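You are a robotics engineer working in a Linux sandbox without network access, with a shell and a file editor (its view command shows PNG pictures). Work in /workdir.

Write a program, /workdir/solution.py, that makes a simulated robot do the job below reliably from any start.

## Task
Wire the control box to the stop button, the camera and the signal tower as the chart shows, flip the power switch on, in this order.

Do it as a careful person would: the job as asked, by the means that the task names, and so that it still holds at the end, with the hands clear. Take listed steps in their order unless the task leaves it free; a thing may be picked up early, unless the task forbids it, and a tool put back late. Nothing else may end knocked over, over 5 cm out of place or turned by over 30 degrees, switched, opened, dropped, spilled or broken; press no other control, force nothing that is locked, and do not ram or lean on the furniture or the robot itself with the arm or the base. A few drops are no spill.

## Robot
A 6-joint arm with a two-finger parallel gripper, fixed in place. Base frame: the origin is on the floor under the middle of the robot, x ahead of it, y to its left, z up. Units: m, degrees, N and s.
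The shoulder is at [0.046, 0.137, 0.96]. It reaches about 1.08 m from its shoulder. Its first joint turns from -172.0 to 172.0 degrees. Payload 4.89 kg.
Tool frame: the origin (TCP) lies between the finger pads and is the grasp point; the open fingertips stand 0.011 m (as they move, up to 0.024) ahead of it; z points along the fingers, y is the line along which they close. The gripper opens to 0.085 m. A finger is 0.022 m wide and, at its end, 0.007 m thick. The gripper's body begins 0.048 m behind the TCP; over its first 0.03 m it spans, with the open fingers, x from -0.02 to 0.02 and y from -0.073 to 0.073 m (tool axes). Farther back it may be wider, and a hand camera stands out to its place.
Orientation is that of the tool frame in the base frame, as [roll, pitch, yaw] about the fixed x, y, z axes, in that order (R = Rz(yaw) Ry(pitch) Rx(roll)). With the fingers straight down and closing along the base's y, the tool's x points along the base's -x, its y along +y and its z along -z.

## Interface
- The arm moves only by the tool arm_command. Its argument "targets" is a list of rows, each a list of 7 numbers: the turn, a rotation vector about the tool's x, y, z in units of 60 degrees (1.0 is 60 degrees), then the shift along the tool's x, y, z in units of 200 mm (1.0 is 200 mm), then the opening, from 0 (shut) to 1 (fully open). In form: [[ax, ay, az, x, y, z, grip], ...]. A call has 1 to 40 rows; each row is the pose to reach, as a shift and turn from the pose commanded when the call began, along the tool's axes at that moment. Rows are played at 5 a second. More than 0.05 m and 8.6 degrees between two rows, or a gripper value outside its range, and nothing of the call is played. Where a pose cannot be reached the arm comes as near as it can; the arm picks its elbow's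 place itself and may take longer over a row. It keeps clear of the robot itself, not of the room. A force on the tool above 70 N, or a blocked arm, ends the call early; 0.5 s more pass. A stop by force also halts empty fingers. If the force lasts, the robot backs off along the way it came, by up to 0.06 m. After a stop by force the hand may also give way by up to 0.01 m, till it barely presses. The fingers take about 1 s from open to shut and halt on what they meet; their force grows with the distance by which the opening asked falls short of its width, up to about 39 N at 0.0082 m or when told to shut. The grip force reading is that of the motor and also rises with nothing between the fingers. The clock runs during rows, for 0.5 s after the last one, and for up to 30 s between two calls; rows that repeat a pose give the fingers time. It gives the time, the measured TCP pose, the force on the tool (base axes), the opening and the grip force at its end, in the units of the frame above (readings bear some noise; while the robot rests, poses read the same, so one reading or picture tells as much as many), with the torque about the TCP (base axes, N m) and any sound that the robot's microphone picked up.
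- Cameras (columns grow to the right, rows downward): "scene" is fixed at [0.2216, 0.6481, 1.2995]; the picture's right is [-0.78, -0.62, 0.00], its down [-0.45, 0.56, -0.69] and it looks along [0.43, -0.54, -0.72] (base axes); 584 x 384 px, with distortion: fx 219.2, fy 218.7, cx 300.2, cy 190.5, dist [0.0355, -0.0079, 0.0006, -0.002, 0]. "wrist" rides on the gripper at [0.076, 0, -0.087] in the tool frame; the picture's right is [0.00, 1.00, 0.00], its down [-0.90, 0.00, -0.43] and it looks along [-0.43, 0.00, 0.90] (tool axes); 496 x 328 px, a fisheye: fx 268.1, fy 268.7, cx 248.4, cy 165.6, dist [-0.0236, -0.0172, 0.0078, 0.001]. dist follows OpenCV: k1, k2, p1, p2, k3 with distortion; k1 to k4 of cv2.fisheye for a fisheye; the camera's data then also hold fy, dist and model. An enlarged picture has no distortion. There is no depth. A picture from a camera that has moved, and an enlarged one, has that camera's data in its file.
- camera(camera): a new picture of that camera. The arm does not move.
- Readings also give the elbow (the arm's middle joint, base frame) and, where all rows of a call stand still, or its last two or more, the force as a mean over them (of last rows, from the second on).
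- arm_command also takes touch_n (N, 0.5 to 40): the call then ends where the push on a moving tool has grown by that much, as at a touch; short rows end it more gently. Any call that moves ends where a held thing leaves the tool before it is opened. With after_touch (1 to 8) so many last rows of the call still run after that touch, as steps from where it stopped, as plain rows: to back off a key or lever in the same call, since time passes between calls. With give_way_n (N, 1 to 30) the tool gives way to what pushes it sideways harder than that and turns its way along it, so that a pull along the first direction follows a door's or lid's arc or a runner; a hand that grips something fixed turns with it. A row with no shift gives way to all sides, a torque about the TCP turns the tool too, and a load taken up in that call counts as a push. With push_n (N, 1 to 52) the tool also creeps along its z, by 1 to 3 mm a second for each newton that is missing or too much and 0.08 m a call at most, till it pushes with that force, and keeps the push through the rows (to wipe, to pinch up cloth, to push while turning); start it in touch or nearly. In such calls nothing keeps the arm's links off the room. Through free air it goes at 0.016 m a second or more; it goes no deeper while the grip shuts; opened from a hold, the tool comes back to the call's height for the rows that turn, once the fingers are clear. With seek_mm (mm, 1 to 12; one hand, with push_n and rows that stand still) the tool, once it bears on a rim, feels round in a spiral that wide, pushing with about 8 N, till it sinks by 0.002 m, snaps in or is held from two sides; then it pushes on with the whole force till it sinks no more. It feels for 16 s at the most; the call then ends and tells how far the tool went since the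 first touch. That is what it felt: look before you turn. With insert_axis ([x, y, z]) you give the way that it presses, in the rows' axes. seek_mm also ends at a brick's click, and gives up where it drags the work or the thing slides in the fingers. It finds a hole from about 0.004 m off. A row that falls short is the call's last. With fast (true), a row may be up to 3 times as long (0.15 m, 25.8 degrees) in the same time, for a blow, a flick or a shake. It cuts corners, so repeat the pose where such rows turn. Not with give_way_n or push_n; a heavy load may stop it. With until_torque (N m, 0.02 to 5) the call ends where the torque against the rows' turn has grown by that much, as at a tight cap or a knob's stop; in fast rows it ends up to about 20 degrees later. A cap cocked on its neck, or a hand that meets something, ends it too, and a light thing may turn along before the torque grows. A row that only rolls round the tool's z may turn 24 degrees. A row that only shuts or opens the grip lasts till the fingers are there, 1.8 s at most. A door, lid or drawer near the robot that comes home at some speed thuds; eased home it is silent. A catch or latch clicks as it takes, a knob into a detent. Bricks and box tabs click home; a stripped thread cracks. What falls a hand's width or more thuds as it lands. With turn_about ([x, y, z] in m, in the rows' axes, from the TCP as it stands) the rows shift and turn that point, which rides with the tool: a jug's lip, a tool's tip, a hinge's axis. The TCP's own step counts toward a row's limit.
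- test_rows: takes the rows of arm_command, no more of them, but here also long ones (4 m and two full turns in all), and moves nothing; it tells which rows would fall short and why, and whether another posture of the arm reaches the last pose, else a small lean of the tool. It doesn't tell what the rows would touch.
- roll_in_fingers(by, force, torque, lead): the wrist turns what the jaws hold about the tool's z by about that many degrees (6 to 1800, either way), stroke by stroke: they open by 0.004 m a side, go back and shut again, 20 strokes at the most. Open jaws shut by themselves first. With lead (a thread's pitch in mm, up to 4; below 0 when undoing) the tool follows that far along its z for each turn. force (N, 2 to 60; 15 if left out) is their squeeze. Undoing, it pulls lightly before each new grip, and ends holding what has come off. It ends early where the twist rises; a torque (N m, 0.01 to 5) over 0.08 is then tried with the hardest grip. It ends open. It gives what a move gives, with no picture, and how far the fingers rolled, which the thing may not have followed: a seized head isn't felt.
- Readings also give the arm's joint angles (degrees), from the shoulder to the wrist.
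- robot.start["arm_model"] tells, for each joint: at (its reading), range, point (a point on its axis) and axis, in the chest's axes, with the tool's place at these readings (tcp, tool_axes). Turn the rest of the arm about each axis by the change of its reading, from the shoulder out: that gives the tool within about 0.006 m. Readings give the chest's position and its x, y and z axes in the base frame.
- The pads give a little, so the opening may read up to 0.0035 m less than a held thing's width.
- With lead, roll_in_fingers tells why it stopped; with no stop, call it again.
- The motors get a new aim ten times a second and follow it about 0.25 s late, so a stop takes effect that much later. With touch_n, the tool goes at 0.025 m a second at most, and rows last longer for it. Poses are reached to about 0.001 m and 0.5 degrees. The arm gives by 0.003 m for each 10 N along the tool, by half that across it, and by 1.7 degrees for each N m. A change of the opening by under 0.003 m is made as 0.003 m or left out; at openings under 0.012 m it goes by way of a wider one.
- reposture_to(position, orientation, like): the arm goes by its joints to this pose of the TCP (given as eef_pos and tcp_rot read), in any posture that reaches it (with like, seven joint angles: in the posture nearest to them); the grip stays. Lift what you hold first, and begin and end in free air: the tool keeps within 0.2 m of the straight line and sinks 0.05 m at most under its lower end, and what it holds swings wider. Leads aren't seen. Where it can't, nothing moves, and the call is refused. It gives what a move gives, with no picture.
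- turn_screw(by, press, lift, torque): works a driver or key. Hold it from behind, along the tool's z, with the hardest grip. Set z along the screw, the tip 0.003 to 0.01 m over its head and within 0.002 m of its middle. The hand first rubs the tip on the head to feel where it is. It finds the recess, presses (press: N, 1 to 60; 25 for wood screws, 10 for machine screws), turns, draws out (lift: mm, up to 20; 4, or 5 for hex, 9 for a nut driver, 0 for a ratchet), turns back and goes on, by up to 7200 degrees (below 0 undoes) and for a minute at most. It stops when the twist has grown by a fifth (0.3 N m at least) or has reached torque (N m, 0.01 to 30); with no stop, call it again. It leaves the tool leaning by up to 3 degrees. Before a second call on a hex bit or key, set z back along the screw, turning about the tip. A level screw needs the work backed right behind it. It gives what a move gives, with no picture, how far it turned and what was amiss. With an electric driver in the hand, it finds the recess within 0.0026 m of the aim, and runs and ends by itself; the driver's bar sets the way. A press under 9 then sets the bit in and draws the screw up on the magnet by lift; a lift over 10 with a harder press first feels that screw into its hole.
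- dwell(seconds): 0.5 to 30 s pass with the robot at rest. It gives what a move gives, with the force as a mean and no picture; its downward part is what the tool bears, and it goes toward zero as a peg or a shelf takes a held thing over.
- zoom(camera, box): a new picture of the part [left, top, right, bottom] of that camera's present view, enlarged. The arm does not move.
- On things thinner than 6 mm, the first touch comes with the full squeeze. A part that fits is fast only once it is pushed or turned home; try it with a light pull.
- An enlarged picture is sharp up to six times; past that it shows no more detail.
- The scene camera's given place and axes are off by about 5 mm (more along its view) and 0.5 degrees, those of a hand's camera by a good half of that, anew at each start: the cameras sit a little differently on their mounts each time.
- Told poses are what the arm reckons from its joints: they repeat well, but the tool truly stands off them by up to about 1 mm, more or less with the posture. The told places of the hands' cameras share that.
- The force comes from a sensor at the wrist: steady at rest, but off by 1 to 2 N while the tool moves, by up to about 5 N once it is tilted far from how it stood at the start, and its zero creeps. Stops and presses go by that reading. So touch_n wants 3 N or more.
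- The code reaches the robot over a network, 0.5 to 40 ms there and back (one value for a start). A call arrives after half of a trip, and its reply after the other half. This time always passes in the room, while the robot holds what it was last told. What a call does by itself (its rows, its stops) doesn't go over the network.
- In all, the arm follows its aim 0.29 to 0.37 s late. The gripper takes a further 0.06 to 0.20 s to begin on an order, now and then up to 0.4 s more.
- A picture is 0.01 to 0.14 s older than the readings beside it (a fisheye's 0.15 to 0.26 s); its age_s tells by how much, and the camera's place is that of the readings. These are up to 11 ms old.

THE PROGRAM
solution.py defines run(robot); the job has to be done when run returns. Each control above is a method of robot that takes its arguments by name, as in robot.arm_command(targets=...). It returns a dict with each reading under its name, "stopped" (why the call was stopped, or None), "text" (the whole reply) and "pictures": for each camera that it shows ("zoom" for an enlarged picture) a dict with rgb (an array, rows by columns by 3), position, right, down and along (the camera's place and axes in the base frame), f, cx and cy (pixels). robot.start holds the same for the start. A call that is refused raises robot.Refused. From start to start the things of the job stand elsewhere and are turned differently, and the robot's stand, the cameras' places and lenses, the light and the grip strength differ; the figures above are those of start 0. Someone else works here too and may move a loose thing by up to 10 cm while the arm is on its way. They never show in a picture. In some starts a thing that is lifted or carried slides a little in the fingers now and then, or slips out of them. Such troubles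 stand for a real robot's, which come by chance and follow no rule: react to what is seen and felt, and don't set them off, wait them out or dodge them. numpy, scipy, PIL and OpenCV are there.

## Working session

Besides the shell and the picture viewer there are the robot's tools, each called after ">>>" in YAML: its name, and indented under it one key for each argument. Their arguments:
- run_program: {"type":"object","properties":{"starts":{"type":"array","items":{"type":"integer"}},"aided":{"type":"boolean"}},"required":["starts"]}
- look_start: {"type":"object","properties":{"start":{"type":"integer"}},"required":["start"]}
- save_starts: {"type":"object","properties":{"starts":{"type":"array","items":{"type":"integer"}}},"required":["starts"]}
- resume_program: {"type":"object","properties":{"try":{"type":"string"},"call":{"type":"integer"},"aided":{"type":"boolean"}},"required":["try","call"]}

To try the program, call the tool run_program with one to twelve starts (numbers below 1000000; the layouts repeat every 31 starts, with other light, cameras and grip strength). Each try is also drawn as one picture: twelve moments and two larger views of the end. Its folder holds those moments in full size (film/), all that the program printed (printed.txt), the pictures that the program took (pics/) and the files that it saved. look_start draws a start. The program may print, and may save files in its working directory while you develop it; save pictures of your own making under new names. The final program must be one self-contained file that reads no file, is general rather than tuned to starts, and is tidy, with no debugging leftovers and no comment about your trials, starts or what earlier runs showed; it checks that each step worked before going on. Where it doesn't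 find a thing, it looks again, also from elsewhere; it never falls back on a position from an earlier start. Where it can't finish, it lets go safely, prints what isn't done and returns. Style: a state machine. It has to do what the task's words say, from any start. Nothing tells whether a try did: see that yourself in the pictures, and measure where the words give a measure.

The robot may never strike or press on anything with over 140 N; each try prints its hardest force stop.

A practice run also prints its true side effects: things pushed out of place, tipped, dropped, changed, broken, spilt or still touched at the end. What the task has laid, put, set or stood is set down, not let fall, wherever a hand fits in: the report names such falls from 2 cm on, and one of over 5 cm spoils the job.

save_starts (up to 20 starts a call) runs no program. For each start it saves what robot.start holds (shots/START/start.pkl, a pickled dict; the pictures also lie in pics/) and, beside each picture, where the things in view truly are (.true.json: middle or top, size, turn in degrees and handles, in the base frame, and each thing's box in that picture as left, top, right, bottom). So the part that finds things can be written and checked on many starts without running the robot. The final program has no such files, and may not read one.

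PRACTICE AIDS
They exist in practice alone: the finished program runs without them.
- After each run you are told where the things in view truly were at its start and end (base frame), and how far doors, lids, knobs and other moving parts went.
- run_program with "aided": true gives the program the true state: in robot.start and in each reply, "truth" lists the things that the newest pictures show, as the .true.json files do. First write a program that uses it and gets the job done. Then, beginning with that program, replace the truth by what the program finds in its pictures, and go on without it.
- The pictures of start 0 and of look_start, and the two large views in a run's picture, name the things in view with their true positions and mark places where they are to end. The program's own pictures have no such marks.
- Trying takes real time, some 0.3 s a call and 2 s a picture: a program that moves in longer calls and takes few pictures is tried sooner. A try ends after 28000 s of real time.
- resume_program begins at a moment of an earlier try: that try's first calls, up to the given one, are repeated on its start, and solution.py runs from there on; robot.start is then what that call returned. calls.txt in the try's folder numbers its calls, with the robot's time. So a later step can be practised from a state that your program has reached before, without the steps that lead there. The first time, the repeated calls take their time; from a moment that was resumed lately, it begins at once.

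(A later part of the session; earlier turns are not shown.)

>>> run_program:
  starts: [105,106,107,108,109,110,111,112,113,114,115,116]
  aided: false

```text
start 105: the program ran to its end; ended at 600 s after 253 calls; force stops 0; side effects: none; picture: runs/031_start105/film.png
truly, at the start (base frame, m): red lead middle [0.335, 0.531, 0.743]; red plug middle [0.158, 0.537, 0.748], turned 88.0 degrees; red plug middle [0.513, 0.522, 0.748], turned -92.0 degrees; blue lead middle [0.512, 0.458, 0.743]; blue plug middle [0.307, 0.464, 0.746], turned 88.0 degrees; blue plug middle [0.716, 0.452, 0.746], turned -92.0 degrees; yellow lead middle [0.418, 0.372, 0.743]; yellow plug middle [0.188, 0.337, 0.747], turned 98.0 degrees; yellow plug middle [0.649, 0.401, 0.747], turned -82.0 degrees; power switch middle [0.495, 0.632, 0.816], turned to -10.0 degrees (shut -10.0, open 10.0)
truly, at the end (base frame, m): red lead middle [0.302, 0.488, 0.761]; red plug middle [0.23, 0.58, 0.78], turned 0.0 degrees; red plug middle [0.355, 0.579, 0.78], turned -1.0 degrees; blue lead middle [0.555, 0.48, 0.759]; blue plug middle [0.455, 0.581, 0.78], turned 0.0 degrees; blue plug middle [0.635, 0.581, 0.78], turned 0.0 degrees; yellow lead middle [0.638, 0.473, 0.758]; yellow plug middle [0.505, 0.58, 0.78], turned 0.0 degrees; yellow plug middle [0.76, 0.579, 0.78], turned 0.0 degrees; power switch middle [0.495, 0.632, 0.816], turned to 10.0 degrees (shut -10.0, open 10.0); wiring chart middle [0.414, 0.854, 0.873], turned 5.0 degrees
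truly, parts that move: power switch turns from -10 (shut) to 10 (open) degrees: -10 at the start, -10 to 10 on the way, 10 at the end
All three leads are wired and the power is on.

start 106: the program ran to its end; ended at 891 s after 367 calls; force stops 0; side effects: none; picture: runs/031_start106/film.png
truly, at the start (base frame, m): red lead middle [0.521, 0.49, 0.743]; red plug middle [0.344, 0.479, 0.748], turned 93.0 degrees; red plug middle [0.699, 0.499, 0.748], turned -87.0 degrees; blue lead middle [0.507, 0.406, 0.743]; blue plug middle [0.303, 0.399, 0.746], turned 92.0 degrees; blue plug middle [0.711, 0.411, 0.751], turned -86.0 degrees; yellow lead middle [0.702, 0.405, 0.743]; yellow plug middle [0.472, 0.377, 0.747], turned 96.0 degrees; yellow plug middle [0.934, 0.425, 0.747], turned -84.0 degrees; power switch middle [0.545, 0.632, 0.816], turned to -10.0 degrees (shut -10.0, open 10.0)
truly, at the end (base frame, m): red lead middle [0.352, 0.488, 0.761]; red plug middle [0.28, 0.58, 0.78], turned 0.0 degrees; red plug middle [0.405, 0.579, 0.78], turned -1.0 degrees; blue lead middle [0.606, 0.48, 0.759]; blue plug middle [0.505, 0.581, 0.78], turned 0.0 degrees; blue plug middle [0.685, 0.581, 0.78], turned 0.0 degrees; yellow lead middle [0.688, 0.473, 0.758]; yellow plug middle [0.555, 0.579, 0.78], turned 0.0 degrees; yellow plug middle [0.81, 0.579, 0.781], turned -1.0 degrees; power switch middle [0.545, 0.632, 0.816], turned to 10.0 degrees (shut -10.0, open 10.0); wiring chart middle [0.452, 0.856, 0.873], turned 2.0 degrees
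truly, parts that move: power switch turns from -10 (shut) to 10 (open) degrees: -10 at the start, -10 to 10 on the way, 10 at the end
All three leads are wired and the power is on.

start 107: the program ran to its end; ended at 830 s after 340 calls; force stops 0; side effects: none; picture: runs/031_start107/film.png
truly, at the start (base frame, m): red lead middle [0.46, 0.572, 0.743]; red plug middle [0.287, 0.532, 0.748], turned 103.0 degrees; red plug middle [0.633, 0.611, 0.748], turned -77.0 degrees; blue lead middle [0.594, 0.528, 0.743]; blue plug middle [0.395, 0.483, 0.746], turned 102.0 degrees; blue plug middle [0.794, 0.571, 0.746], turned -78.0 degrees; yellow lead middle [0.6, 0.465, 0.743]; yellow plug middle [0.368, 0.437, 0.747], turned 96.0 degrees; yellow plug middle [0.831, 0.486, 0.747], turned -84.0 degrees; power switch middle [0.545, 0.683, 0.816], turned to -10.0 degrees (shut -10.0, open 10.0)
truly, at the end (base frame, m): red lead middle [0.353, 0.538, 0.76]; red plug middle [0.28, 0.63, 0.78], turned 0.0 degrees; red plug middle [0.405, 0.63, 0.78], turned 0.0 degrees; blue lead middle [0.602, 0.541, 0.758]; blue plug middle [0.505, 0.631, 0.78], turned 0.0 degrees; blue plug middle [0.685, 0.631, 0.78], turned 0.0 degrees; yellow lead middle [0.695, 0.526, 0.756]; yellow plug middle [0.555, 0.63, 0.78], turned 1.0 degrees; yellow plug middle [0.81, 0.63, 0.78], turned 0.0 degrees; power switch middle [0.545, 0.683, 0.816], turned to 10.0 degrees (shut -10.0, open 10.0); wiring chart middle [0.589, 0.869, 0.873], turned -10.0 degrees
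truly, parts that move: power switch turns from -10 (shut) to 10 (open) degrees: -10 at the start, -10 to 10 on the way, 10 at the end
All three leads are wired and the power is on.

start 108: the program ran to its end; ended at 641 s after 272 calls; force stops 0; side effects: none; picture: runs/031_start108/film.png
truly, at the start (base frame, m): red lead middle [0.453, 0.623, 0.743]; red plug middle [0.275, 0.622, 0.748], turned 90.0 degrees; red plug middle [0.631, 0.622, 0.748], turned -90.0 degrees; blue lead middle [0.552, 0.534, 0.743]; blue plug middle [0.349, 0.557, 0.746], turned 84.0 degrees; blue plug middle [0.756, 0.511, 0.746], turned -97.0 degrees; yellow lead middle [0.622, 0.584, 0.744]; yellow plug middle [0.401, 0.512, 0.747], turned 107.0 degrees; yellow plug middle [0.846, 0.648, 0.747], turned -73.0 degrees
truly, at the end (base frame, m): red lead middle [0.302, 0.588, 0.761]; red plug middle [0.23, 0.68, 0.78], turned 0.0 degrees; red plug middle [0.355, 0.68, 0.78], turned -1.0 degrees; blue lead middle [0.555, 0.58, 0.759]; blue plug middle [0.455, 0.681, 0.78], turned 0.0 degrees; blue plug middle [0.635, 0.681, 0.78], turned 0.0 degrees; yellow lead middle [0.639, 0.573, 0.759]; yellow plug middle [0.505, 0.68, 0.78], turned 0.0 degrees; yellow plug middle [0.76, 0.68, 0.78], turned 0.0 degrees; power switch middle [0.495, 0.733, 0.816], turned to 10.0 degrees (shut -10.0, open 10.0); wiring chart middle [0.548, 0.934, 0.873], turned 4.0 degrees
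truly, parts that move: power switch turns from -10 (shut) to 10 (open) degrees: -10 at the start, -10 to 10 on the way, 10 at the end
All three leads are wired and the power is on.

start 109: the program ran to its end; ended at 557 s after 237 calls; force stops 0; side effects: none; picture: runs/031_start109/film.png
truly, at the start (base frame, m): red lead middle [0.515, 0.532, 0.743]; red plug middle [0.337, 0.542, 0.748], turned 87.0 degrees; red plug middle [0.692, 0.521, 0.748], turned -93.0 degrees; blue lead middle [0.527, 0.435, 0.743]; blue plug middle [0.323, 0.447, 0.746], turned 86.0 degrees; blue plug middle [0.731, 0.421, 0.746], turned -94.0 degrees; yellow lead middle [0.572, 0.38, 0.743]; yellow plug middle [0.339, 0.387, 0.747], turned 87.0 degrees; yellow plug middle [0.804, 0.367, 0.747], turned -93.0 degrees; power switch middle [0.545, 0.632, 0.816], turned to -10.0 degrees (shut -10.0, open 10.0)
truly, at the end (base frame, m): red lead middle [0.353, 0.488, 0.761]; red plug middle [0.28, 0.58, 0.78], turned 0.0 degrees; red plug middle [0.405, 0.58, 0.78], turned 0.0 degrees; blue lead middle [0.605, 0.48, 0.759]; blue plug middle [0.505, 0.581, 0.78], turned 0.0 degrees; blue plug middle [0.685, 0.581, 0.78], turned 0.0 degrees; yellow lead middle [0.689, 0.472, 0.758]; yellow plug middle [0.555, 0.579, 0.78], turned 0.0 degrees; yellow plug middle [0.81, 0.579, 0.78], turned -1.0 degrees; power switch middle [0.545, 0.632, 0.816], turned to 10.0 degrees (shut -10.0, open 10.0); wiring chart middle [0.428, 0.851, 0.873], turned 0.0 degrees
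truly, parts that move: power switch turns from -10 (shut) to 10 (open) degrees: -10 at the start, -10 to 10 on the way, 10 at the end
All three leads are wired and the power is on.

start 110: the program ran to its end; ended at 566 s after 240 calls; force stops 0; side effects: none; picture: runs/031_start110/film.png
truly, at the start (base frame, m): red lead middle [0.328, 0.522, 0.743]; red plug middle [0.163, 0.48, 0.748], turned 117.0 degrees; red plug middle [0.503, 0.525, 0.748], turned -91.0 degrees; blue lead middle [0.438, 0.485, 0.743]; blue plug middle [0.234, 0.484, 0.746], turned 88.0 degrees; blue plug middle [0.641, 0.49, 0.746], turned -88.0 degrees; yellow lead middle [0.385, 0.409, 0.743]; yellow plug middle [0.152, 0.408, 0.747], turned 89.0 degrees; yellow plug middle [0.618, 0.403, 0.747], turned -91.0 degrees; power switch middle [0.445, 0.632, 0.816], turned to -10.0 degrees (shut -10.0, open 10.0)
truly, at the end (base frame, m): red lead middle [0.254, 0.489, 0.761]; red plug middle [0.18, 0.579, 0.78], turned 0.0 degrees; red plug middle [0.305, 0.579, 0.78], turned 1.0 degrees; blue lead middle [0.505, 0.48, 0.759]; blue plug middle [0.405, 0.581, 0.78], turned 0.0 degrees; blue plug middle [0.585, 0.581, 0.78], turned 0.0 degrees; yellow lead middle [0.588, 0.472, 0.758]; yellow plug middle [0.455, 0.579, 0.78], turned 0.0 degrees; yellow plug middle [0.71, 0.579, 0.78], turned 0.0 degrees; power switch middle [0.445, 0.632, 0.816], turned to 10.0 degrees (shut -10.0, open 10.0); wiring chart middle [0.351, 0.837, 0.873], turned 0.0 degrees
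truly, parts that move: power switch turns from -10 (shut) to 10 (open) degrees: -10 at the start, -10 to 10 on the way, 10 at the end
All three leads are wired and the power is on.

start 111: the program ran to its end; ended at 820 s after 331 calls; force stops 0; side effects: none; picture: runs/031_start111/film.png
truly, at the start (base frame, m): red lead middle [0.455, 0.516, 0.744]; red plug middle [0.28, 0.489, 0.747], turned 97.0 degrees; red plug middle [0.631, 0.538, 0.748], turned -83.0 degrees; blue lead middle [0.565, 0.522, 0.743]; blue plug middle [0.361, 0.535, 0.746], turned 86.0 degrees; blue plug middle [0.768, 0.508, 0.746], turned -94.0 degrees; yellow lead middle [0.504, 0.4, 0.743]; yellow plug middle [0.273, 0.43, 0.747], turned 82.0 degrees; yellow plug middle [0.734, 0.364, 0.747], turned -98.0 degrees; power switch middle [0.545, 0.632, 0.816], turned to -10.0 degrees (shut -10.0, open 10.0); wiring chart middle [0.531, 0.83, 0.873], turned 6.0 degrees
truly, at the end (base frame, m): red lead middle [0.337, 0.487, 0.768]; red plug middle [0.28, 0.58, 0.78], turned 180.0 degrees; red plug middle [0.405, 0.579, 0.78], turned -179.0 degrees; blue lead middle [0.605, 0.48, 0.759]; blue plug middle [0.505, 0.581, 0.78], turned 0.0 degrees; blue plug middle [0.685, 0.581, 0.78], turned 0.0 degrees; yellow lead middle [0.689, 0.472, 0.758]; yellow plug middle [0.555, 0.579, 0.78], turned 1.0 degrees; yellow plug middle [0.81, 0.579, 0.78], turned -1.0 degrees; power switch middle [0.545, 0.632, 0.816], turned to 10.0 degrees (shut -10.0, open 10.0); wiring chart middle [0.531, 0.83, 0.873], turned 6.0 degrees
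truly, parts that move: power switch turns from -10 (shut) to 10 (open) degrees: -10 at the start, -10 to 10 on the way, 10 at the end
All three leads are wired and the power is on.

start 112: the program ran to its end; ended at 713 s after 288 calls; force stops 0; side effects: none; picture: runs/031_start112/film.png
truly, at the start (base frame, m): red lead middle [0.416, 0.502, 0.745]; red plug middle [0.244, 0.458, 0.747], turned 95.0 degrees; red plug middle [0.568, 0.589, 0.748], turned -55.0 degrees; blue lead middle [0.455, 0.526, 0.743]; blue plug middle [0.254, 0.526, 0.746], turned 97.0 degrees; blue plug middle [0.657, 0.512, 0.746], turned -90.0 degrees; yellow lead middle [0.503, 0.559, 0.743]; yellow plug middle [0.271, 0.579, 0.747], turned 84.0 degrees; yellow plug middle [0.734, 0.532, 0.747], turned -96.0 degrees; power switch middle [0.495, 0.682, 0.816], turned to -10.0 degrees (shut -10.0, open 10.0)
truly, at the end (base frame, m): red lead middle [0.302, 0.539, 0.76]; red plug middle [0.23, 0.63, 0.78], turned 1.0 degrees; red plug middle [0.355, 0.63, 0.78], turned 0.0 degrees; blue lead middle [0.555, 0.53, 0.759]; blue plug middle [0.455, 0.631, 0.78], turned 0.0 degrees; blue plug middle [0.635, 0.631, 0.78], turned 0.0 degrees; yellow lead middle [0.639, 0.522, 0.757]; yellow plug middle [0.505, 0.629, 0.78], turned 0.0 degrees; yellow plug middle [0.76, 0.629, 0.78], turned 0.0 degrees; power switch middle [0.495, 0.682, 0.816], turned to 10.0 degrees (shut -10.0, open 10.0); wiring chart middle [0.398, 0.875, 0.873], turned 11.0 degrees
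truly, parts that move: power switch turns from -10 (shut) to 10 (open) degrees: -10 at the start, -10 to 10 on the way, 10 at the end
All three leads are wired and the power is on.

start 113: the program ran to its end; ended at 605 s after 254 calls; force stops 0; side effects: none; picture: runs/031_start113/film.png
truly, at the start (base frame, m): red lead middle [0.518, 0.621, 0.743]; red plug middle [0.342, 0.594, 0.748], turned 99.0 degrees; red plug middle [0.693, 0.648, 0.748], turned -81.0 degrees; blue lead middle [0.429, 0.567, 0.743]; blue plug middle [0.227, 0.535, 0.746], turned 99.0 degrees; blue plug middle [0.631, 0.598, 0.746], turned -81.0 degrees; yellow lead middle [0.535, 0.497, 0.743]; yellow plug middle [0.303, 0.487, 0.747], turned 92.0 degrees; yellow plug middle [0.768, 0.501, 0.747], turned -88.0 degrees; power switch middle [0.495, 0.733, 0.816], turned to -10.0 degrees (shut -10.0, open 10.0)
truly, at the end (base frame, m): red lead middle [0.303, 0.588, 0.761]; red plug middle [0.23, 0.68, 0.78], turned 0.0 degrees; red plug middle [0.355, 0.68, 0.78], turned -1.0 degrees; blue lead middle [0.555, 0.58, 0.759]; blue plug middle [0.455, 0.681, 0.78], turned 0.0 degrees; blue plug middle [0.635, 0.681, 0.78], turned 0.0 degrees; yellow lead middle [0.638, 0.572, 0.76]; yellow plug middle [0.505, 0.68, 0.78], turned 0.0 degrees; yellow plug middle [0.76, 0.679, 0.781], turned -1.0 degrees; power switch middle [0.495, 0.733, 0.816], turned to 10.0 degrees (shut -10.0, open 10.0); wiring chart middle [0.367, 0.952, 0.873], turned 0.0 degrees
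truly, parts that move: power switch turns from -10 (shut) to 10 (open) degrees: -10 at the start, -10 to 10 on the way, 10 at the end
All three leads are wired and the power is on.

start 114: the program ran to its end; ended at 447 s after 205 calls; force stops 0; side effects: none; picture: runs/031_start114/film.png
truly, at the start (base frame, m): red lead middle [0.365, 0.651, 0.744]; red plug middle [0.187, 0.65, 0.747], turned 88.0 degrees; red plug middle [0.542, 0.661, 0.747], turned -86.0 degrees; blue lead middle [0.504, 0.616, 0.743]; blue plug middle [0.302, 0.592, 0.746], turned 96.0 degrees; blue plug middle [0.706, 0.642, 0.746], turned -81.0 degrees; yellow lead middle [0.311, 0.526, 0.743]; yellow plug middle [0.079, 0.512, 0.747], turned 93.0 degrees; yellow plug middle [0.544, 0.533, 0.747], turned -87.0 degrees
truly, at the end (base frame, m): red lead middle [0.204, 0.639, 0.76]; red plug middle [0.13, 0.73, 0.78], turned 0.0 degrees; red plug middle [0.255, 0.73, 0.78], turned 0.0 degrees; blue lead middle [0.455, 0.63, 0.759]; blue plug middle [0.355, 0.731, 0.78], turned 0.0 degrees; blue plug middle [0.535, 0.731, 0.78], turned 0.0 degrees; yellow lead middle [0.539, 0.622, 0.758]; yellow plug middle [0.405, 0.73, 0.78], turned 0.0 degrees; yellow plug middle [0.66, 0.729, 0.78], turned -1.0 degrees; power switch middle [0.395, 0.782, 0.816], turned to 10.0 degrees (shut -10.0, open 10.0); wiring chart middle [0.492, 0.987, 0.873], turned -8.0 degrees
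truly, parts that move: power switch turns from -10 (shut) to 10 (open) degrees: -10 at the start, -10 to 10 on the way, 10 at the end
All three leads are wired and the power is on.

start 115: the program ran to its end; ended at 614 s after 254 calls; force stops 0; side effects: none; picture: runs/031_start115/film.png
truly, at the start (base frame, m): red lead middle [0.336, 0.58, 0.743]; red plug middle [0.158, 0.563, 0.748], turned 95.0 degrees; red plug middle [0.513, 0.595, 0.748], turned -85.0 degrees; blue lead middle [0.493, 0.464, 0.743]; blue plug middle [0.289, 0.448, 0.746], turned 94.0 degrees; blue plug middle [0.697, 0.479, 0.746], turned -86.0 degrees; yellow lead middle [0.391, 0.545, 0.743]; yellow plug middle [0.163, 0.494, 0.747], turned 102.0 degrees; yellow plug middle [0.619, 0.588, 0.747], turned -78.0 degrees; power switch middle [0.445, 0.683, 0.816], turned to -10.0 degrees (shut -10.0, open 10.0)
truly, at the end (base frame, m): red lead middle [0.253, 0.538, 0.76]; red plug middle [0.18, 0.63, 0.78], turned 0.0 degrees; red plug middle [0.305, 0.63, 0.78], turned 1.0 degrees; blue lead middle [0.505, 0.53, 0.759]; blue plug middle [0.405, 0.631, 0.78], turned 0.0 degrees; blue plug middle [0.585, 0.631, 0.78], turned 0.0 degrees; yellow lead middle [0.589, 0.522, 0.758]; yellow plug middle [0.455, 0.63, 0.78], turned 0.0 degrees; yellow plug middle [0.71, 0.63, 0.78], turned 0.0 degrees; power switch middle [0.445, 0.683, 0.816], turned to 10.0 degrees (shut -10.0, open 10.0); wiring chart middle [0.447, 0.904, 0.873], turned 4.0 degrees
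truly, parts that move: power switch turns from -10 (shut) to 10 (open) degrees: -10 at the start, -10 to 10 on the way, 10 at the end
All three leads are wired and the power is on.

start 116: the program ran to its end; ended at 592 s after 254 calls; force stops 0; side effects: none; picture: runs/031_start116/film.png
truly, at the start (base frame, m): red lead middle [0.414, 0.567, 0.743]; red plug middle [0.236, 0.569, 0.748], turned 89.0 degrees; red plug middle [0.591, 0.563, 0.748], turned -91.0 degrees; blue lead middle [0.435, 0.466, 0.743]; blue plug middle [0.236, 0.496, 0.746], turned 85.0 degrees; blue plug middle [0.633, 0.452, 0.746], turned -81.0 degrees; yellow lead middle [0.604, 0.466, 0.744]; yellow plug middle [0.377, 0.415, 0.747], turned 97.0 degrees; yellow plug middle [0.835, 0.494, 0.747], turned -86.0 degrees; power switch middle [0.445, 0.682, 0.816], turned to -10.0 degrees (shut -10.0, open 10.0)
truly, at the end (base frame, m): red lead middle [0.252, 0.538, 0.761]; red plug middle [0.18, 0.63, 0.78], turned 0.0 degrees; red plug middle [0.305, 0.629, 0.78], turned -1.0 degrees; blue lead middle [0.505, 0.53, 0.76]; blue plug middle [0.405, 0.631, 0.78], turned 0.0 degrees; blue plug middle [0.585, 0.631, 0.78], turned 0.0 degrees; yellow lead middle [0.589, 0.522, 0.758]; yellow plug middle [0.455, 0.629, 0.78], turned 0.0 degrees; yellow plug middle [0.71, 0.629, 0.78], turned -1.0 degrees; power switch middle [0.445, 0.682, 0.816], turned to 10.0 degrees (shut -10.0, open 10.0); wiring chart middle [0.405, 0.884, 0.873], turned 12.0 degrees
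truly, parts that move: power switch turns from -10 (shut) to 10 (open) degrees: -10 at the start, -10 to 10 on the way, 10 at the end
All three leads are wired and the power is on.
```

>>> run_program:
  starts: [117,118,119,120,121,122,123,127,129,137,143,153]
  aided: false

```text
start 117: the program ran to its end; ended at 583 s after 251 calls; force stops 0; side effects: none; picture: runs/032_start117/film.png
truly, at the start (base frame, m): red lead middle [0.728, 0.429, 0.743]; red plug middle [0.723, 0.607, 0.748], turned 2.0 degrees; red plug middle [0.733, 0.251, 0.748], turned -179.0 degrees; blue lead middle [0.759, 0.161, 0.743]; blue plug middle [0.744, 0.366, 0.746], turned 4.0 degrees; blue plug middle [0.773, -0.042, 0.746], turned -176.0 degrees; yellow lead middle [0.678, 0.133, 0.743]; yellow plug middle [0.678, 0.366, 0.747], turned -1.0 degrees; yellow plug middle [0.671, -0.1, 0.747], turned 179.0 degrees; power switch middle [0.832, 0.305, 0.816], turned to -10.0 degrees (shut -10.0, open 10.0)
truly, at the end (base frame, m): red lead middle [0.688, 0.496, 0.761]; red plug middle [0.779, 0.57, 0.78], turned -90.0 degrees; red plug middle [0.779, 0.445, 0.78], turned -91.0 degrees; blue lead middle [0.68, 0.245, 0.759]; blue plug middle [0.781, 0.345, 0.78], turned -90.0 degrees; blue plug middle [0.781, 0.165, 0.78], turned -90.0 degrees; yellow lead middle [0.672, 0.162, 0.758]; yellow plug middle [0.779, 0.295, 0.78], turned -89.0 degrees; yellow plug middle [0.78, 0.04, 0.78], turned -90.0 degrees; power switch middle [0.832, 0.305, 0.816], turned to 10.0 degrees (shut -10.0, open 10.0); wiring chart middle [1.053, 0.276, 0.873], turned -97.0 degrees
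truly, parts that move: power switch turns from -10 (shut) to 10 (open) degrees: -10 at the start, -10 to 10 on the way, 10 at the end
All three leads are wired and the power is on.

start 118: the program ran to its end; ended at 608 s after 267 calls; force stops 0; side effects: none; picture: runs/032_start118/film.png
truly, at the start (base frame, m): red lead middle [0.867, -0.131, 0.743]; red plug middle [1.004, -0.018, 0.748], turned -51.0 degrees; red plug middle [0.729, -0.244, 0.748], turned 129.0 degrees; blue lead middle [0.626, -0.281, 0.743]; blue plug middle [0.716, -0.097, 0.746], turned -26.0 degrees; blue plug middle [0.536, -0.464, 0.746], turned 154.0 degrees; yellow lead middle [0.544, -0.244, 0.743]; yellow plug middle [0.676, -0.052, 0.747], turned -35.0 degrees; yellow plug middle [0.407, -0.432, 0.747], turned 145.0 degrees; power switch middle [0.804, -0.302, 0.816], turned to -10.0 degrees (shut -10.0, open 10.0)
truly, at the end (base frame, m): red lead middle [0.851, -0.05, 0.772]; red plug middle [0.954, -0.078, 0.78], turned 45.0 degrees; red plug middle [0.866, -0.166, 0.78], turned 44.0 degrees; blue lead middle [0.655, -0.237, 0.759]; blue plug middle [0.797, -0.238, 0.78], turned -135.0 degrees; blue plug middle [0.669, -0.365, 0.78], turned -135.0 degrees; yellow lead middle [0.59, -0.29, 0.757]; yellow plug middle [0.76, -0.272, 0.78], turned -135.0 degrees; yellow plug middle [0.58, -0.452, 0.78], turned -136.0 degrees; power switch middle [0.804, -0.302, 0.816], turned to 10.0 degrees (shut -10.0, open 10.0); wiring chart middle [0.892, -0.483, 0.873], turned -140.0 degrees
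truly, parts that move: power switch turns from -10 (shut) to 10 (open) degrees: -10 at the start, -10 to 10 on the way, 10 at the end
All three leads are wired and the power is on.

start 119: the program ran to its end; ended at 697 s after 284 calls; force stops 0; side effects: none; picture: runs/032_start119/film.png
truly, at the start (base frame, m): red lead middle [0.479, 0.621, 0.743]; red plug middle [0.302, 0.608, 0.748], turned 94.0 degrees; red plug middle [0.656, 0.632, 0.748], turned -86.0 degrees; blue lead middle [0.521, 0.538, 0.744]; blue plug middle [0.317, 0.528, 0.746], turned 93.0 degrees; blue plug middle [0.724, 0.554, 0.747], turned -83.0 degrees; yellow lead middle [0.63, 0.546, 0.743]; yellow plug middle [0.4, 0.577, 0.747], turned 81.0 degrees; yellow plug middle [0.858, 0.506, 0.747], turned -98.0 degrees
truly, at the end (base frame, m): red lead middle [0.304, 0.589, 0.76]; red plug middle [0.23, 0.679, 0.78], turned 0.0 degrees; red plug middle [0.355, 0.679, 0.78], turned 0.0 degrees; blue lead middle [0.556, 0.58, 0.759]; blue plug middle [0.455, 0.681, 0.78], turned 0.0 degrees; blue plug middle [0.635, 0.681, 0.78], turned 0.0 degrees; yellow lead middle [0.639, 0.573, 0.757]; yellow plug middle [0.505, 0.679, 0.78], turned 0.0 degrees; yellow plug middle [0.76, 0.679, 0.78], turned 0.0 degrees; power switch middle [0.495, 0.732, 0.816], turned to 10.0 degrees (shut -10.0, open 10.0); wiring chart middle [0.511, 0.944, 0.873], turned 8.0 degrees
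truly, parts that move: power switch turns from -10 (shut) to 10 (open) degrees: -10 at the start, -10 to 10 on the way, 10 at the end
All three leads are wired and the power is on.

start 120: the program ran to its end; ended at 883 s after 352 calls; force stops 0; side effects: none; picture: runs/032_start120/film.png
truly, at the start (base frame, m): red lead middle [0.529, 0.614, 0.744]; red plug middle [0.362, 0.56, 0.748], turned 115.0 degrees; red plug middle [0.704, 0.648, 0.747], turned -82.0 degrees; blue lead middle [0.391, 0.579, 0.743]; blue plug middle [0.192, 0.626, 0.746], turned 77.0 degrees; blue plug middle [0.59, 0.531, 0.746], turned -103.0 degrees; yellow lead middle [0.457, 0.557, 0.744]; yellow plug middle [0.231, 0.503, 0.747], turned 102.0 degrees; yellow plug middle [0.685, 0.602, 0.747], turned -77.0 degrees; power switch middle [0.495, 0.733, 0.816], turned to -10.0 degrees (shut -10.0, open 10.0)
truly, at the end (base frame, m): red lead middle [0.304, 0.589, 0.76]; red plug middle [0.23, 0.68, 0.78], turned 0.0 degrees; red plug middle [0.355, 0.68, 0.78], turned 0.0 degrees; blue lead middle [0.555, 0.58, 0.759]; blue plug middle [0.455, 0.681, 0.78], turned 0.0 degrees; blue plug middle [0.635, 0.681, 0.78], turned 0.0 degrees; yellow lead middle [0.639, 0.572, 0.758]; yellow plug middle [0.505, 0.68, 0.78], turned 0.0 degrees; yellow plug middle [0.76, 0.68, 0.78], turned -1.0 degrees; power switch middle [0.495, 0.733, 0.816], turned to 10.0 degrees (shut -10.0, open 10.0); wiring chart middle [0.505, 0.942, 0.873], turned -5.0 degrees
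truly, parts that move: power switch turns from -10 (shut) to 10 (open) degrees: -10 at the start, -10 to 10 on the way, 10 at the end
All three leads are wired and the power is on.

start 121: the program ran to its end; ended at 596 s after 254 calls; force stops 0; side effects: none; picture: runs/032_start121/film.png
truly, at the start (base frame, m): red lead middle [0.298, 0.613, 0.743]; red plug middle [0.12, 0.602, 0.748], turned 93.0 degrees; red plug middle [0.475, 0.624, 0.748], turned -87.0 degrees; blue lead middle [0.485, 0.551, 0.743]; blue plug middle [0.284, 0.508, 0.746], turned 103.0 degrees; blue plug middle [0.681, 0.601, 0.746], turned -78.0 degrees; yellow lead middle [0.529, 0.56, 0.744]; yellow plug middle [0.298, 0.585, 0.747], turned 83.0 degrees; yellow plug middle [0.759, 0.531, 0.747], turned -95.0 degrees; power switch middle [0.445, 0.732, 0.816], turned to -10.0 degrees (shut -10.0, open 10.0)
truly, at the end (base frame, m): red lead middle [0.254, 0.588, 0.761]; red plug middle [0.18, 0.68, 0.78], turned 0.0 degrees; red plug middle [0.305, 0.679, 0.78], turned -1.0 degrees; blue lead middle [0.505, 0.58, 0.759]; blue plug middle [0.405, 0.681, 0.78], turned 0.0 degrees; blue plug middle [0.585, 0.681, 0.78], turned 0.0 degrees; yellow lead middle [0.59, 0.572, 0.758]; yellow plug middle [0.455, 0.679, 0.78], turned 0.0 degrees; yellow plug middle [0.71, 0.679, 0.78], turned 0.0 degrees; power switch middle [0.445, 0.732, 0.816], turned to 10.0 degrees (shut -10.0, open 10.0); wiring chart middle [0.437, 0.963, 0.873], turned 5.0 degrees
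truly, parts that move: power switch turns from -10 (shut) to 10 (open) degrees: -10 at the start, -10 to 10 on the way, 10 at the end
All three leads are wired and the power is on.

start 122: the program ran to its end; ended at 885 s after 364 calls; force stops 0; side effects: none; picture: runs/032_start122/film.png
truly, at the start (base frame, m): red lead middle [0.43, 0.615, 0.743]; red plug middle [0.253, 0.594, 0.748], turned 96.0 degrees; red plug middle [0.606, 0.634, 0.748], turned -84.0 degrees; blue lead middle [0.492, 0.649, 0.743]; blue plug middle [0.287, 0.643, 0.746], turned 92.0 degrees; blue plug middle [0.696, 0.654, 0.746], turned -88.0 degrees; yellow lead middle [0.633, 0.502, 0.743]; yellow plug middle [0.4, 0.515, 0.747], turned 86.0 degrees; yellow plug middle [0.865, 0.484, 0.747], turned -94.0 degrees; power switch middle [0.495, 0.732, 0.816], turned to -10.0 degrees (shut -10.0, open 10.0)
truly, at the end (base frame, m): red lead middle [0.305, 0.588, 0.76]; red plug middle [0.23, 0.679, 0.78], turned 0.0 degrees; red plug middle [0.355, 0.679, 0.78], turned 0.0 degrees; blue lead middle [0.553, 0.58, 0.759]; blue plug middle [0.455, 0.681, 0.78], turned 0.0 degrees; blue plug middle [0.635, 0.681, 0.78], turned 0.0 degrees; yellow lead middle [0.64, 0.573, 0.757]; yellow plug middle [0.505, 0.679, 0.78], turned 0.0 degrees; yellow plug middle [0.76, 0.679, 0.78], turned 0.0 degrees; power switch middle [0.495, 0.732, 0.816], turned to 10.0 degrees (shut -10.0, open 10.0); wiring chart middle [0.577, 0.923, 0.873], turned 5.0 degrees
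truly, parts that move: power switch turns from -10 (shut) to 10 (open) degrees: -10 at the start, -10 to 10 on the way, 10 at the end
All three leads are wired and the power is on.

start 123: the program ran to its end; ended at 595 s after 250 calls; force stops 0; side effects: none; picture: runs/032_start123/film.png
truly, at the start (base frame, m): red lead middle [0.363, 0.588, 0.743]; red plug middle [0.185, 0.582, 0.748], turned 92.0 degrees; red plug middle [0.541, 0.593, 0.748], turned -88.0 degrees; blue lead middle [0.493, 0.499, 0.743]; blue plug middle [0.289, 0.487, 0.746], turned 93.0 degrees; blue plug middle [0.697, 0.509, 0.746], turned -87.0 degrees; yellow lead middle [0.47, 0.391, 0.743]; yellow plug middle [0.237, 0.393, 0.747], turned 89.0 degrees; yellow plug middle [0.702, 0.382, 0.747], turned -91.0 degrees; power switch middle [0.395, 0.682, 0.816], turned to -10.0 degrees (shut -10.0, open 10.0)
truly, at the end (base frame, m): red lead middle [0.203, 0.539, 0.761]; red plug middle [0.13, 0.63, 0.78], turned 0.0 degrees; red plug middle [0.255, 0.63, 0.78], turned 0.0 degrees; blue lead middle [0.455, 0.53, 0.76]; blue plug middle [0.355, 0.631, 0.78], turned 0.0 degrees; blue plug middle [0.535, 0.631, 0.781], turned 0.0 degrees; yellow lead middle [0.538, 0.522, 0.758]; yellow plug middle [0.405, 0.629, 0.78], turned 0.0 degrees; yellow plug middle [0.66, 0.629, 0.781], turned -2.0 degrees; power switch middle [0.395, 0.682, 0.816], turned to 10.0 degrees (shut -10.0, open 10.0); wiring chart middle [0.365, 0.88, 0.873], turned 12.0 degrees
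truly, parts that move: power switch turns from -10 (shut) to 10 (open) degrees: -10 at the start, -10 to 10 on the way, 10 at the end
All three leads are wired and the power is on.

start 127: the program ran to its end; ended at 697 s after 300 calls; force stops 0; side effects: none; picture: runs/032_start127/film.png
truly, at the start (base frame, m): red lead middle [0.432, 0.649, 0.743]; red plug middle [0.256, 0.669, 0.748], turned 83.0 degrees; red plug middle [0.609, 0.627, 0.748], turned -97.0 degrees; blue lead middle [0.487, 0.542, 0.743]; blue plug middle [0.284, 0.572, 0.746], turned 81.0 degrees; blue plug middle [0.689, 0.511, 0.746], turned -99.0 degrees; yellow lead middle [0.542, 0.452, 0.743]; yellow plug middle [0.309, 0.456, 0.747], turned 88.0 degrees; yellow plug middle [0.774, 0.442, 0.747], turned -92.0 degrees; power switch middle [0.445, 0.733, 0.816], turned to -10.0 degrees (shut -10.0, open 10.0)
truly, at the end (base frame, m): red lead middle [0.241, 0.586, 0.767]; red plug middle [0.18, 0.68, 0.78], turned -179.0 degrees; red plug middle [0.305, 0.68, 0.78], turned -178.0 degrees; blue lead middle [0.505, 0.58, 0.759]; blue plug middle [0.405, 0.681, 0.78], turned 0.0 degrees; blue plug middle [0.585, 0.681, 0.78], turned 0.0 degrees; yellow lead middle [0.589, 0.572, 0.758]; yellow plug middle [0.455, 0.68, 0.78], turned 0.0 degrees; yellow plug middle [0.71, 0.68, 0.78], turned -1.0 degrees; power switch middle [0.445, 0.733, 0.816], turned to 10.0 degrees (shut -10.0, open 10.0); wiring chart middle [0.506, 0.947, 0.873], turned -3.0 degrees
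truly, parts that move: power switch turns from -10 (shut) to 10 (open) degrees: -10 at the start, -10 to 10 on the way, 10 at the end
All three leads are wired and the power is on.

start 129: the program ran to its end; ended at 712 s after 297 calls; force stops 0; side effects: none; picture: runs/032_start129/film.png
truly, at the start (base frame, m): red lead middle [0.663, 0.189, 0.743]; red plug middle [0.522, 0.297, 0.748], turned 52.0 degrees; red plug middle [0.801, 0.079, 0.748], turned -132.0 degrees; blue lead middle [0.717, 0.065, 0.744]; blue plug middle [0.624, 0.248, 0.749], turned 23.0 degrees; blue plug middle [0.818, -0.111, 0.746], turned -153.0 degrees; yellow lead middle [0.66, 0.103, 0.744]; yellow plug middle [0.457, 0.218, 0.747], turned 61.0 degrees; yellow plug middle [0.866, -0.003, 0.747], turned -117.0 degrees; power switch middle [0.797, 0.168, 0.816], turned to -10.0 degrees (shut -10.0, open 10.0)
truly, at the end (base frame, m): red lead middle [0.559, 0.202, 0.76]; red plug middle [0.572, 0.318, 0.78], turned -45.0 degrees; red plug middle [0.661, 0.23, 0.78], turned -46.0 degrees; blue lead middle [0.732, 0.018, 0.759]; blue plug middle [0.733, 0.16, 0.78], turned -45.0 degrees; blue plug middle [0.86, 0.033, 0.78], turned -45.0 degrees; yellow lead middle [0.777, -0.038, 0.762]; yellow plug middle [0.767, 0.123, 0.78], turned 135.0 degrees; yellow plug middle [0.947, -0.057, 0.78], turned 135.0 degrees; power switch middle [0.797, 0.168, 0.816], turned to 10.0 degrees (shut -10.0, open 10.0); wiring chart middle [0.972, 0.24, 0.873], turned -39.0 degrees
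truly, parts that move: power switch turns from -10 (shut) to 10 (open) degrees: -10 at the start, -10 to 10 on the way, 10 at the end
All three leads are wired and the power is on.

start 137: the program ran to its end; ended at 918 s after 371 calls; force stops 0; side effects: none; picture: runs/032_start137/film.png
truly, at the start (base frame, m): red lead middle [0.521, 0.49, 0.743]; red plug middle [0.343, 0.48, 0.748], turned 93.0 degrees; red plug middle [0.698, 0.499, 0.748], turned -87.0 degrees; blue lead middle [0.507, 0.407, 0.743]; blue plug middle [0.303, 0.399, 0.746], turned 92.0 degrees; blue plug middle [0.711, 0.412, 0.751], turned -86.0 degrees; yellow lead middle [0.702, 0.406, 0.743]; yellow plug middle [0.471, 0.377, 0.747], turned 96.0 degrees; yellow plug middle [0.934, 0.426, 0.747], turned -84.0 degrees; power switch middle [0.545, 0.632, 0.816], turned to -10.0 degrees (shut -10.0, open 10.0)
truly, at the end (base frame, m): red lead middle [0.352, 0.488, 0.76]; red plug middle [0.28, 0.58, 0.78], turned 0.0 degrees; red plug middle [0.405, 0.58, 0.78], turned -1.0 degrees; blue lead middle [0.606, 0.48, 0.76]; blue plug middle [0.505, 0.581, 0.78], turned 0.0 degrees; blue plug middle [0.685, 0.581, 0.78], turned 0.0 degrees; yellow lead middle [0.689, 0.472, 0.757]; yellow plug middle [0.555, 0.579, 0.78], turned 1.0 degrees; yellow plug middle [0.81, 0.58, 0.78], turned -1.0 degrees; power switch middle [0.545, 0.632, 0.816], turned to 10.0 degrees (shut -10.0, open 10.0); wiring chart middle [0.452, 0.857, 0.873], turned 2.0 degrees
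truly, parts that move: power switch turns from -10 (shut) to 10 (open) degrees: -10 at the start, -10 to 10 on the way, 10 at the end
All three leads are wired and the power is on.

start 143: the program ran to its end; ended at 748 s after 304 calls; force stops 0; side effects: none; picture: runs/032_start143/film.png
truly, at the start (base frame, m): red lead middle [0.416, 0.502, 0.745]; red plug middle [0.244, 0.458, 0.747], turned 95.0 degrees; red plug middle [0.568, 0.589, 0.748], turned -55.0 degrees; blue lead middle [0.455, 0.526, 0.743]; blue plug middle [0.254, 0.526, 0.746], turned 97.0 degrees; blue plug middle [0.657, 0.512, 0.746], turned -90.0 degrees; yellow lead middle [0.503, 0.559, 0.743]; yellow plug middle [0.271, 0.579, 0.747], turned 84.0 degrees; yellow plug middle [0.734, 0.532, 0.747], turned -96.0 degrees; power switch middle [0.495, 0.682, 0.816], turned to -10.0 degrees (shut -10.0, open 10.0)
truly, at the end (base frame, m): red lead middle [0.315, 0.541, 0.76]; red plug middle [0.231, 0.629, 0.78], turned 2.0 degrees; red plug middle [0.355, 0.63, 0.78], turned 0.0 degrees; blue lead middle [0.555, 0.53, 0.759]; blue plug middle [0.455, 0.631, 0.78], turned 0.0 degrees; blue plug middle [0.635, 0.631, 0.78], turned 0.0 degrees; yellow lead middle [0.639, 0.522, 0.758]; yellow plug middle [0.505, 0.629, 0.78], turned 1.0 degrees; yellow plug middle [0.76, 0.629, 0.78], turned -1.0 degrees; power switch middle [0.495, 0.682, 0.816], turned to 10.0 degrees (shut -10.0, open 10.0); wiring chart middle [0.398, 0.875, 0.873], turned 11.0 degrees
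truly, parts that move: power switch turns from -10 (shut) to 10 (open) degrees: -10 at the start, -10 to 10 on the way, 10 at the end
lay_plug: the lead has caught on something
All three leads are wired and the power is on.

start 153: the program ran to its end; ended at 737 s after 312 calls; force stops 0; side effects: none; picture: runs/032_start153/film.png
truly, at the start (base frame, m): red lead middle [0.429, 0.615, 0.743]; red plug middle [0.253, 0.595, 0.748], turned 96.0 degrees; red plug middle [0.606, 0.634, 0.748], turned -84.0 degrees; blue lead middle [0.492, 0.649, 0.743]; blue plug middle [0.287, 0.643, 0.746], turned 92.0 degrees; blue plug middle [0.696, 0.654, 0.746], turned -88.0 degrees; yellow lead middle [0.633, 0.503, 0.743]; yellow plug middle [0.4, 0.515, 0.747], turned 86.0 degrees; yellow plug middle [0.865, 0.484, 0.747], turned -94.0 degrees
truly, at the end (base frame, m): red lead middle [0.305, 0.588, 0.761]; red plug middle [0.23, 0.679, 0.78], turned 0.0 degrees; red plug middle [0.355, 0.68, 0.78], turned 0.0 degrees; blue lead middle [0.554, 0.58, 0.759]; blue plug middle [0.455, 0.681, 0.78], turned 0.0 degrees; blue plug middle [0.635, 0.681, 0.78], turned 0.0 degrees; yellow lead middle [0.639, 0.573, 0.759]; yellow plug middle [0.505, 0.68, 0.78], turned 0.0 degrees; yellow plug middle [0.76, 0.68, 0.78], turned 0.0 degrees; power switch middle [0.495, 0.733, 0.816], turned to 10.0 degrees (shut -10.0, open 10.0); wiring chart middle [0.577, 0.923, 0.873], turned 5.0 degrees
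truly, parts that move: power switch turns from -10 (shut) to 10 (open) degrees: -10 at the start, -10 to 10 on the way, 10 at the end
All three leads are wired and the power is on.
```

```bash
cd /workdir; cmp solution.py tmp/final_030.py && echo same; cat > tmp/ends.py <<'E'
import glob, cv2, numpy as np
T = []
for n in (117, 118, 119, 120, 121, 122, 123, 127, 129, 137, 143, 153):
    f = sorted(glob.glob(f'runs/032_start{n}/pics/*_wrist.png'))[-1]
    im = np.ascontiguousarray(cv2.imread(f)[::-1, ::-1]); cv2.putText(im, str(n), (4, 320), 0, 0.8, (0, 255, 255), 2); T.append(im)
cv2.imwrite('tmp/a.png', np.vstack([np.hstack(T[i:i + 3]) for i in range(0, 12, 3)]))
rows = []
for d in ('runs/030_start102', 'runs/032_start143'):
    fs = sorted(glob.glob(d + '/pics/*_wrist.png'))[9:]
    R = []
    for f in fs[:12]:
        im = np.ascontiguousarray(cv2.imread(f)[::-1, ::-1][110:300, 60:440]); cv2.putText(im, d[-3:] + ' ' + f.split('/')[-1][:3], (4, 184), 0, 0.6, (0, 255, 255), 2); R.append(im)
    rows += [np.hstack(R[i:i + 4]) for i in range(0, 12, 4)]
cv2.imwrite('tmp/b.png', np.vstack(rows))
E
python3 tmp/ends.py; grep -n -i -E 'as much|stop' runs/030_start102/calls.txt runs/032_start143/calls.txt | head -5; head -5 runs/032_start143/calls.txt
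```

```text
same
1 4.1 s arm_command
2 4.1 s camera
3 6.5 s arm_command
4 6.5 s camera
5 8.7 s arm_command
```

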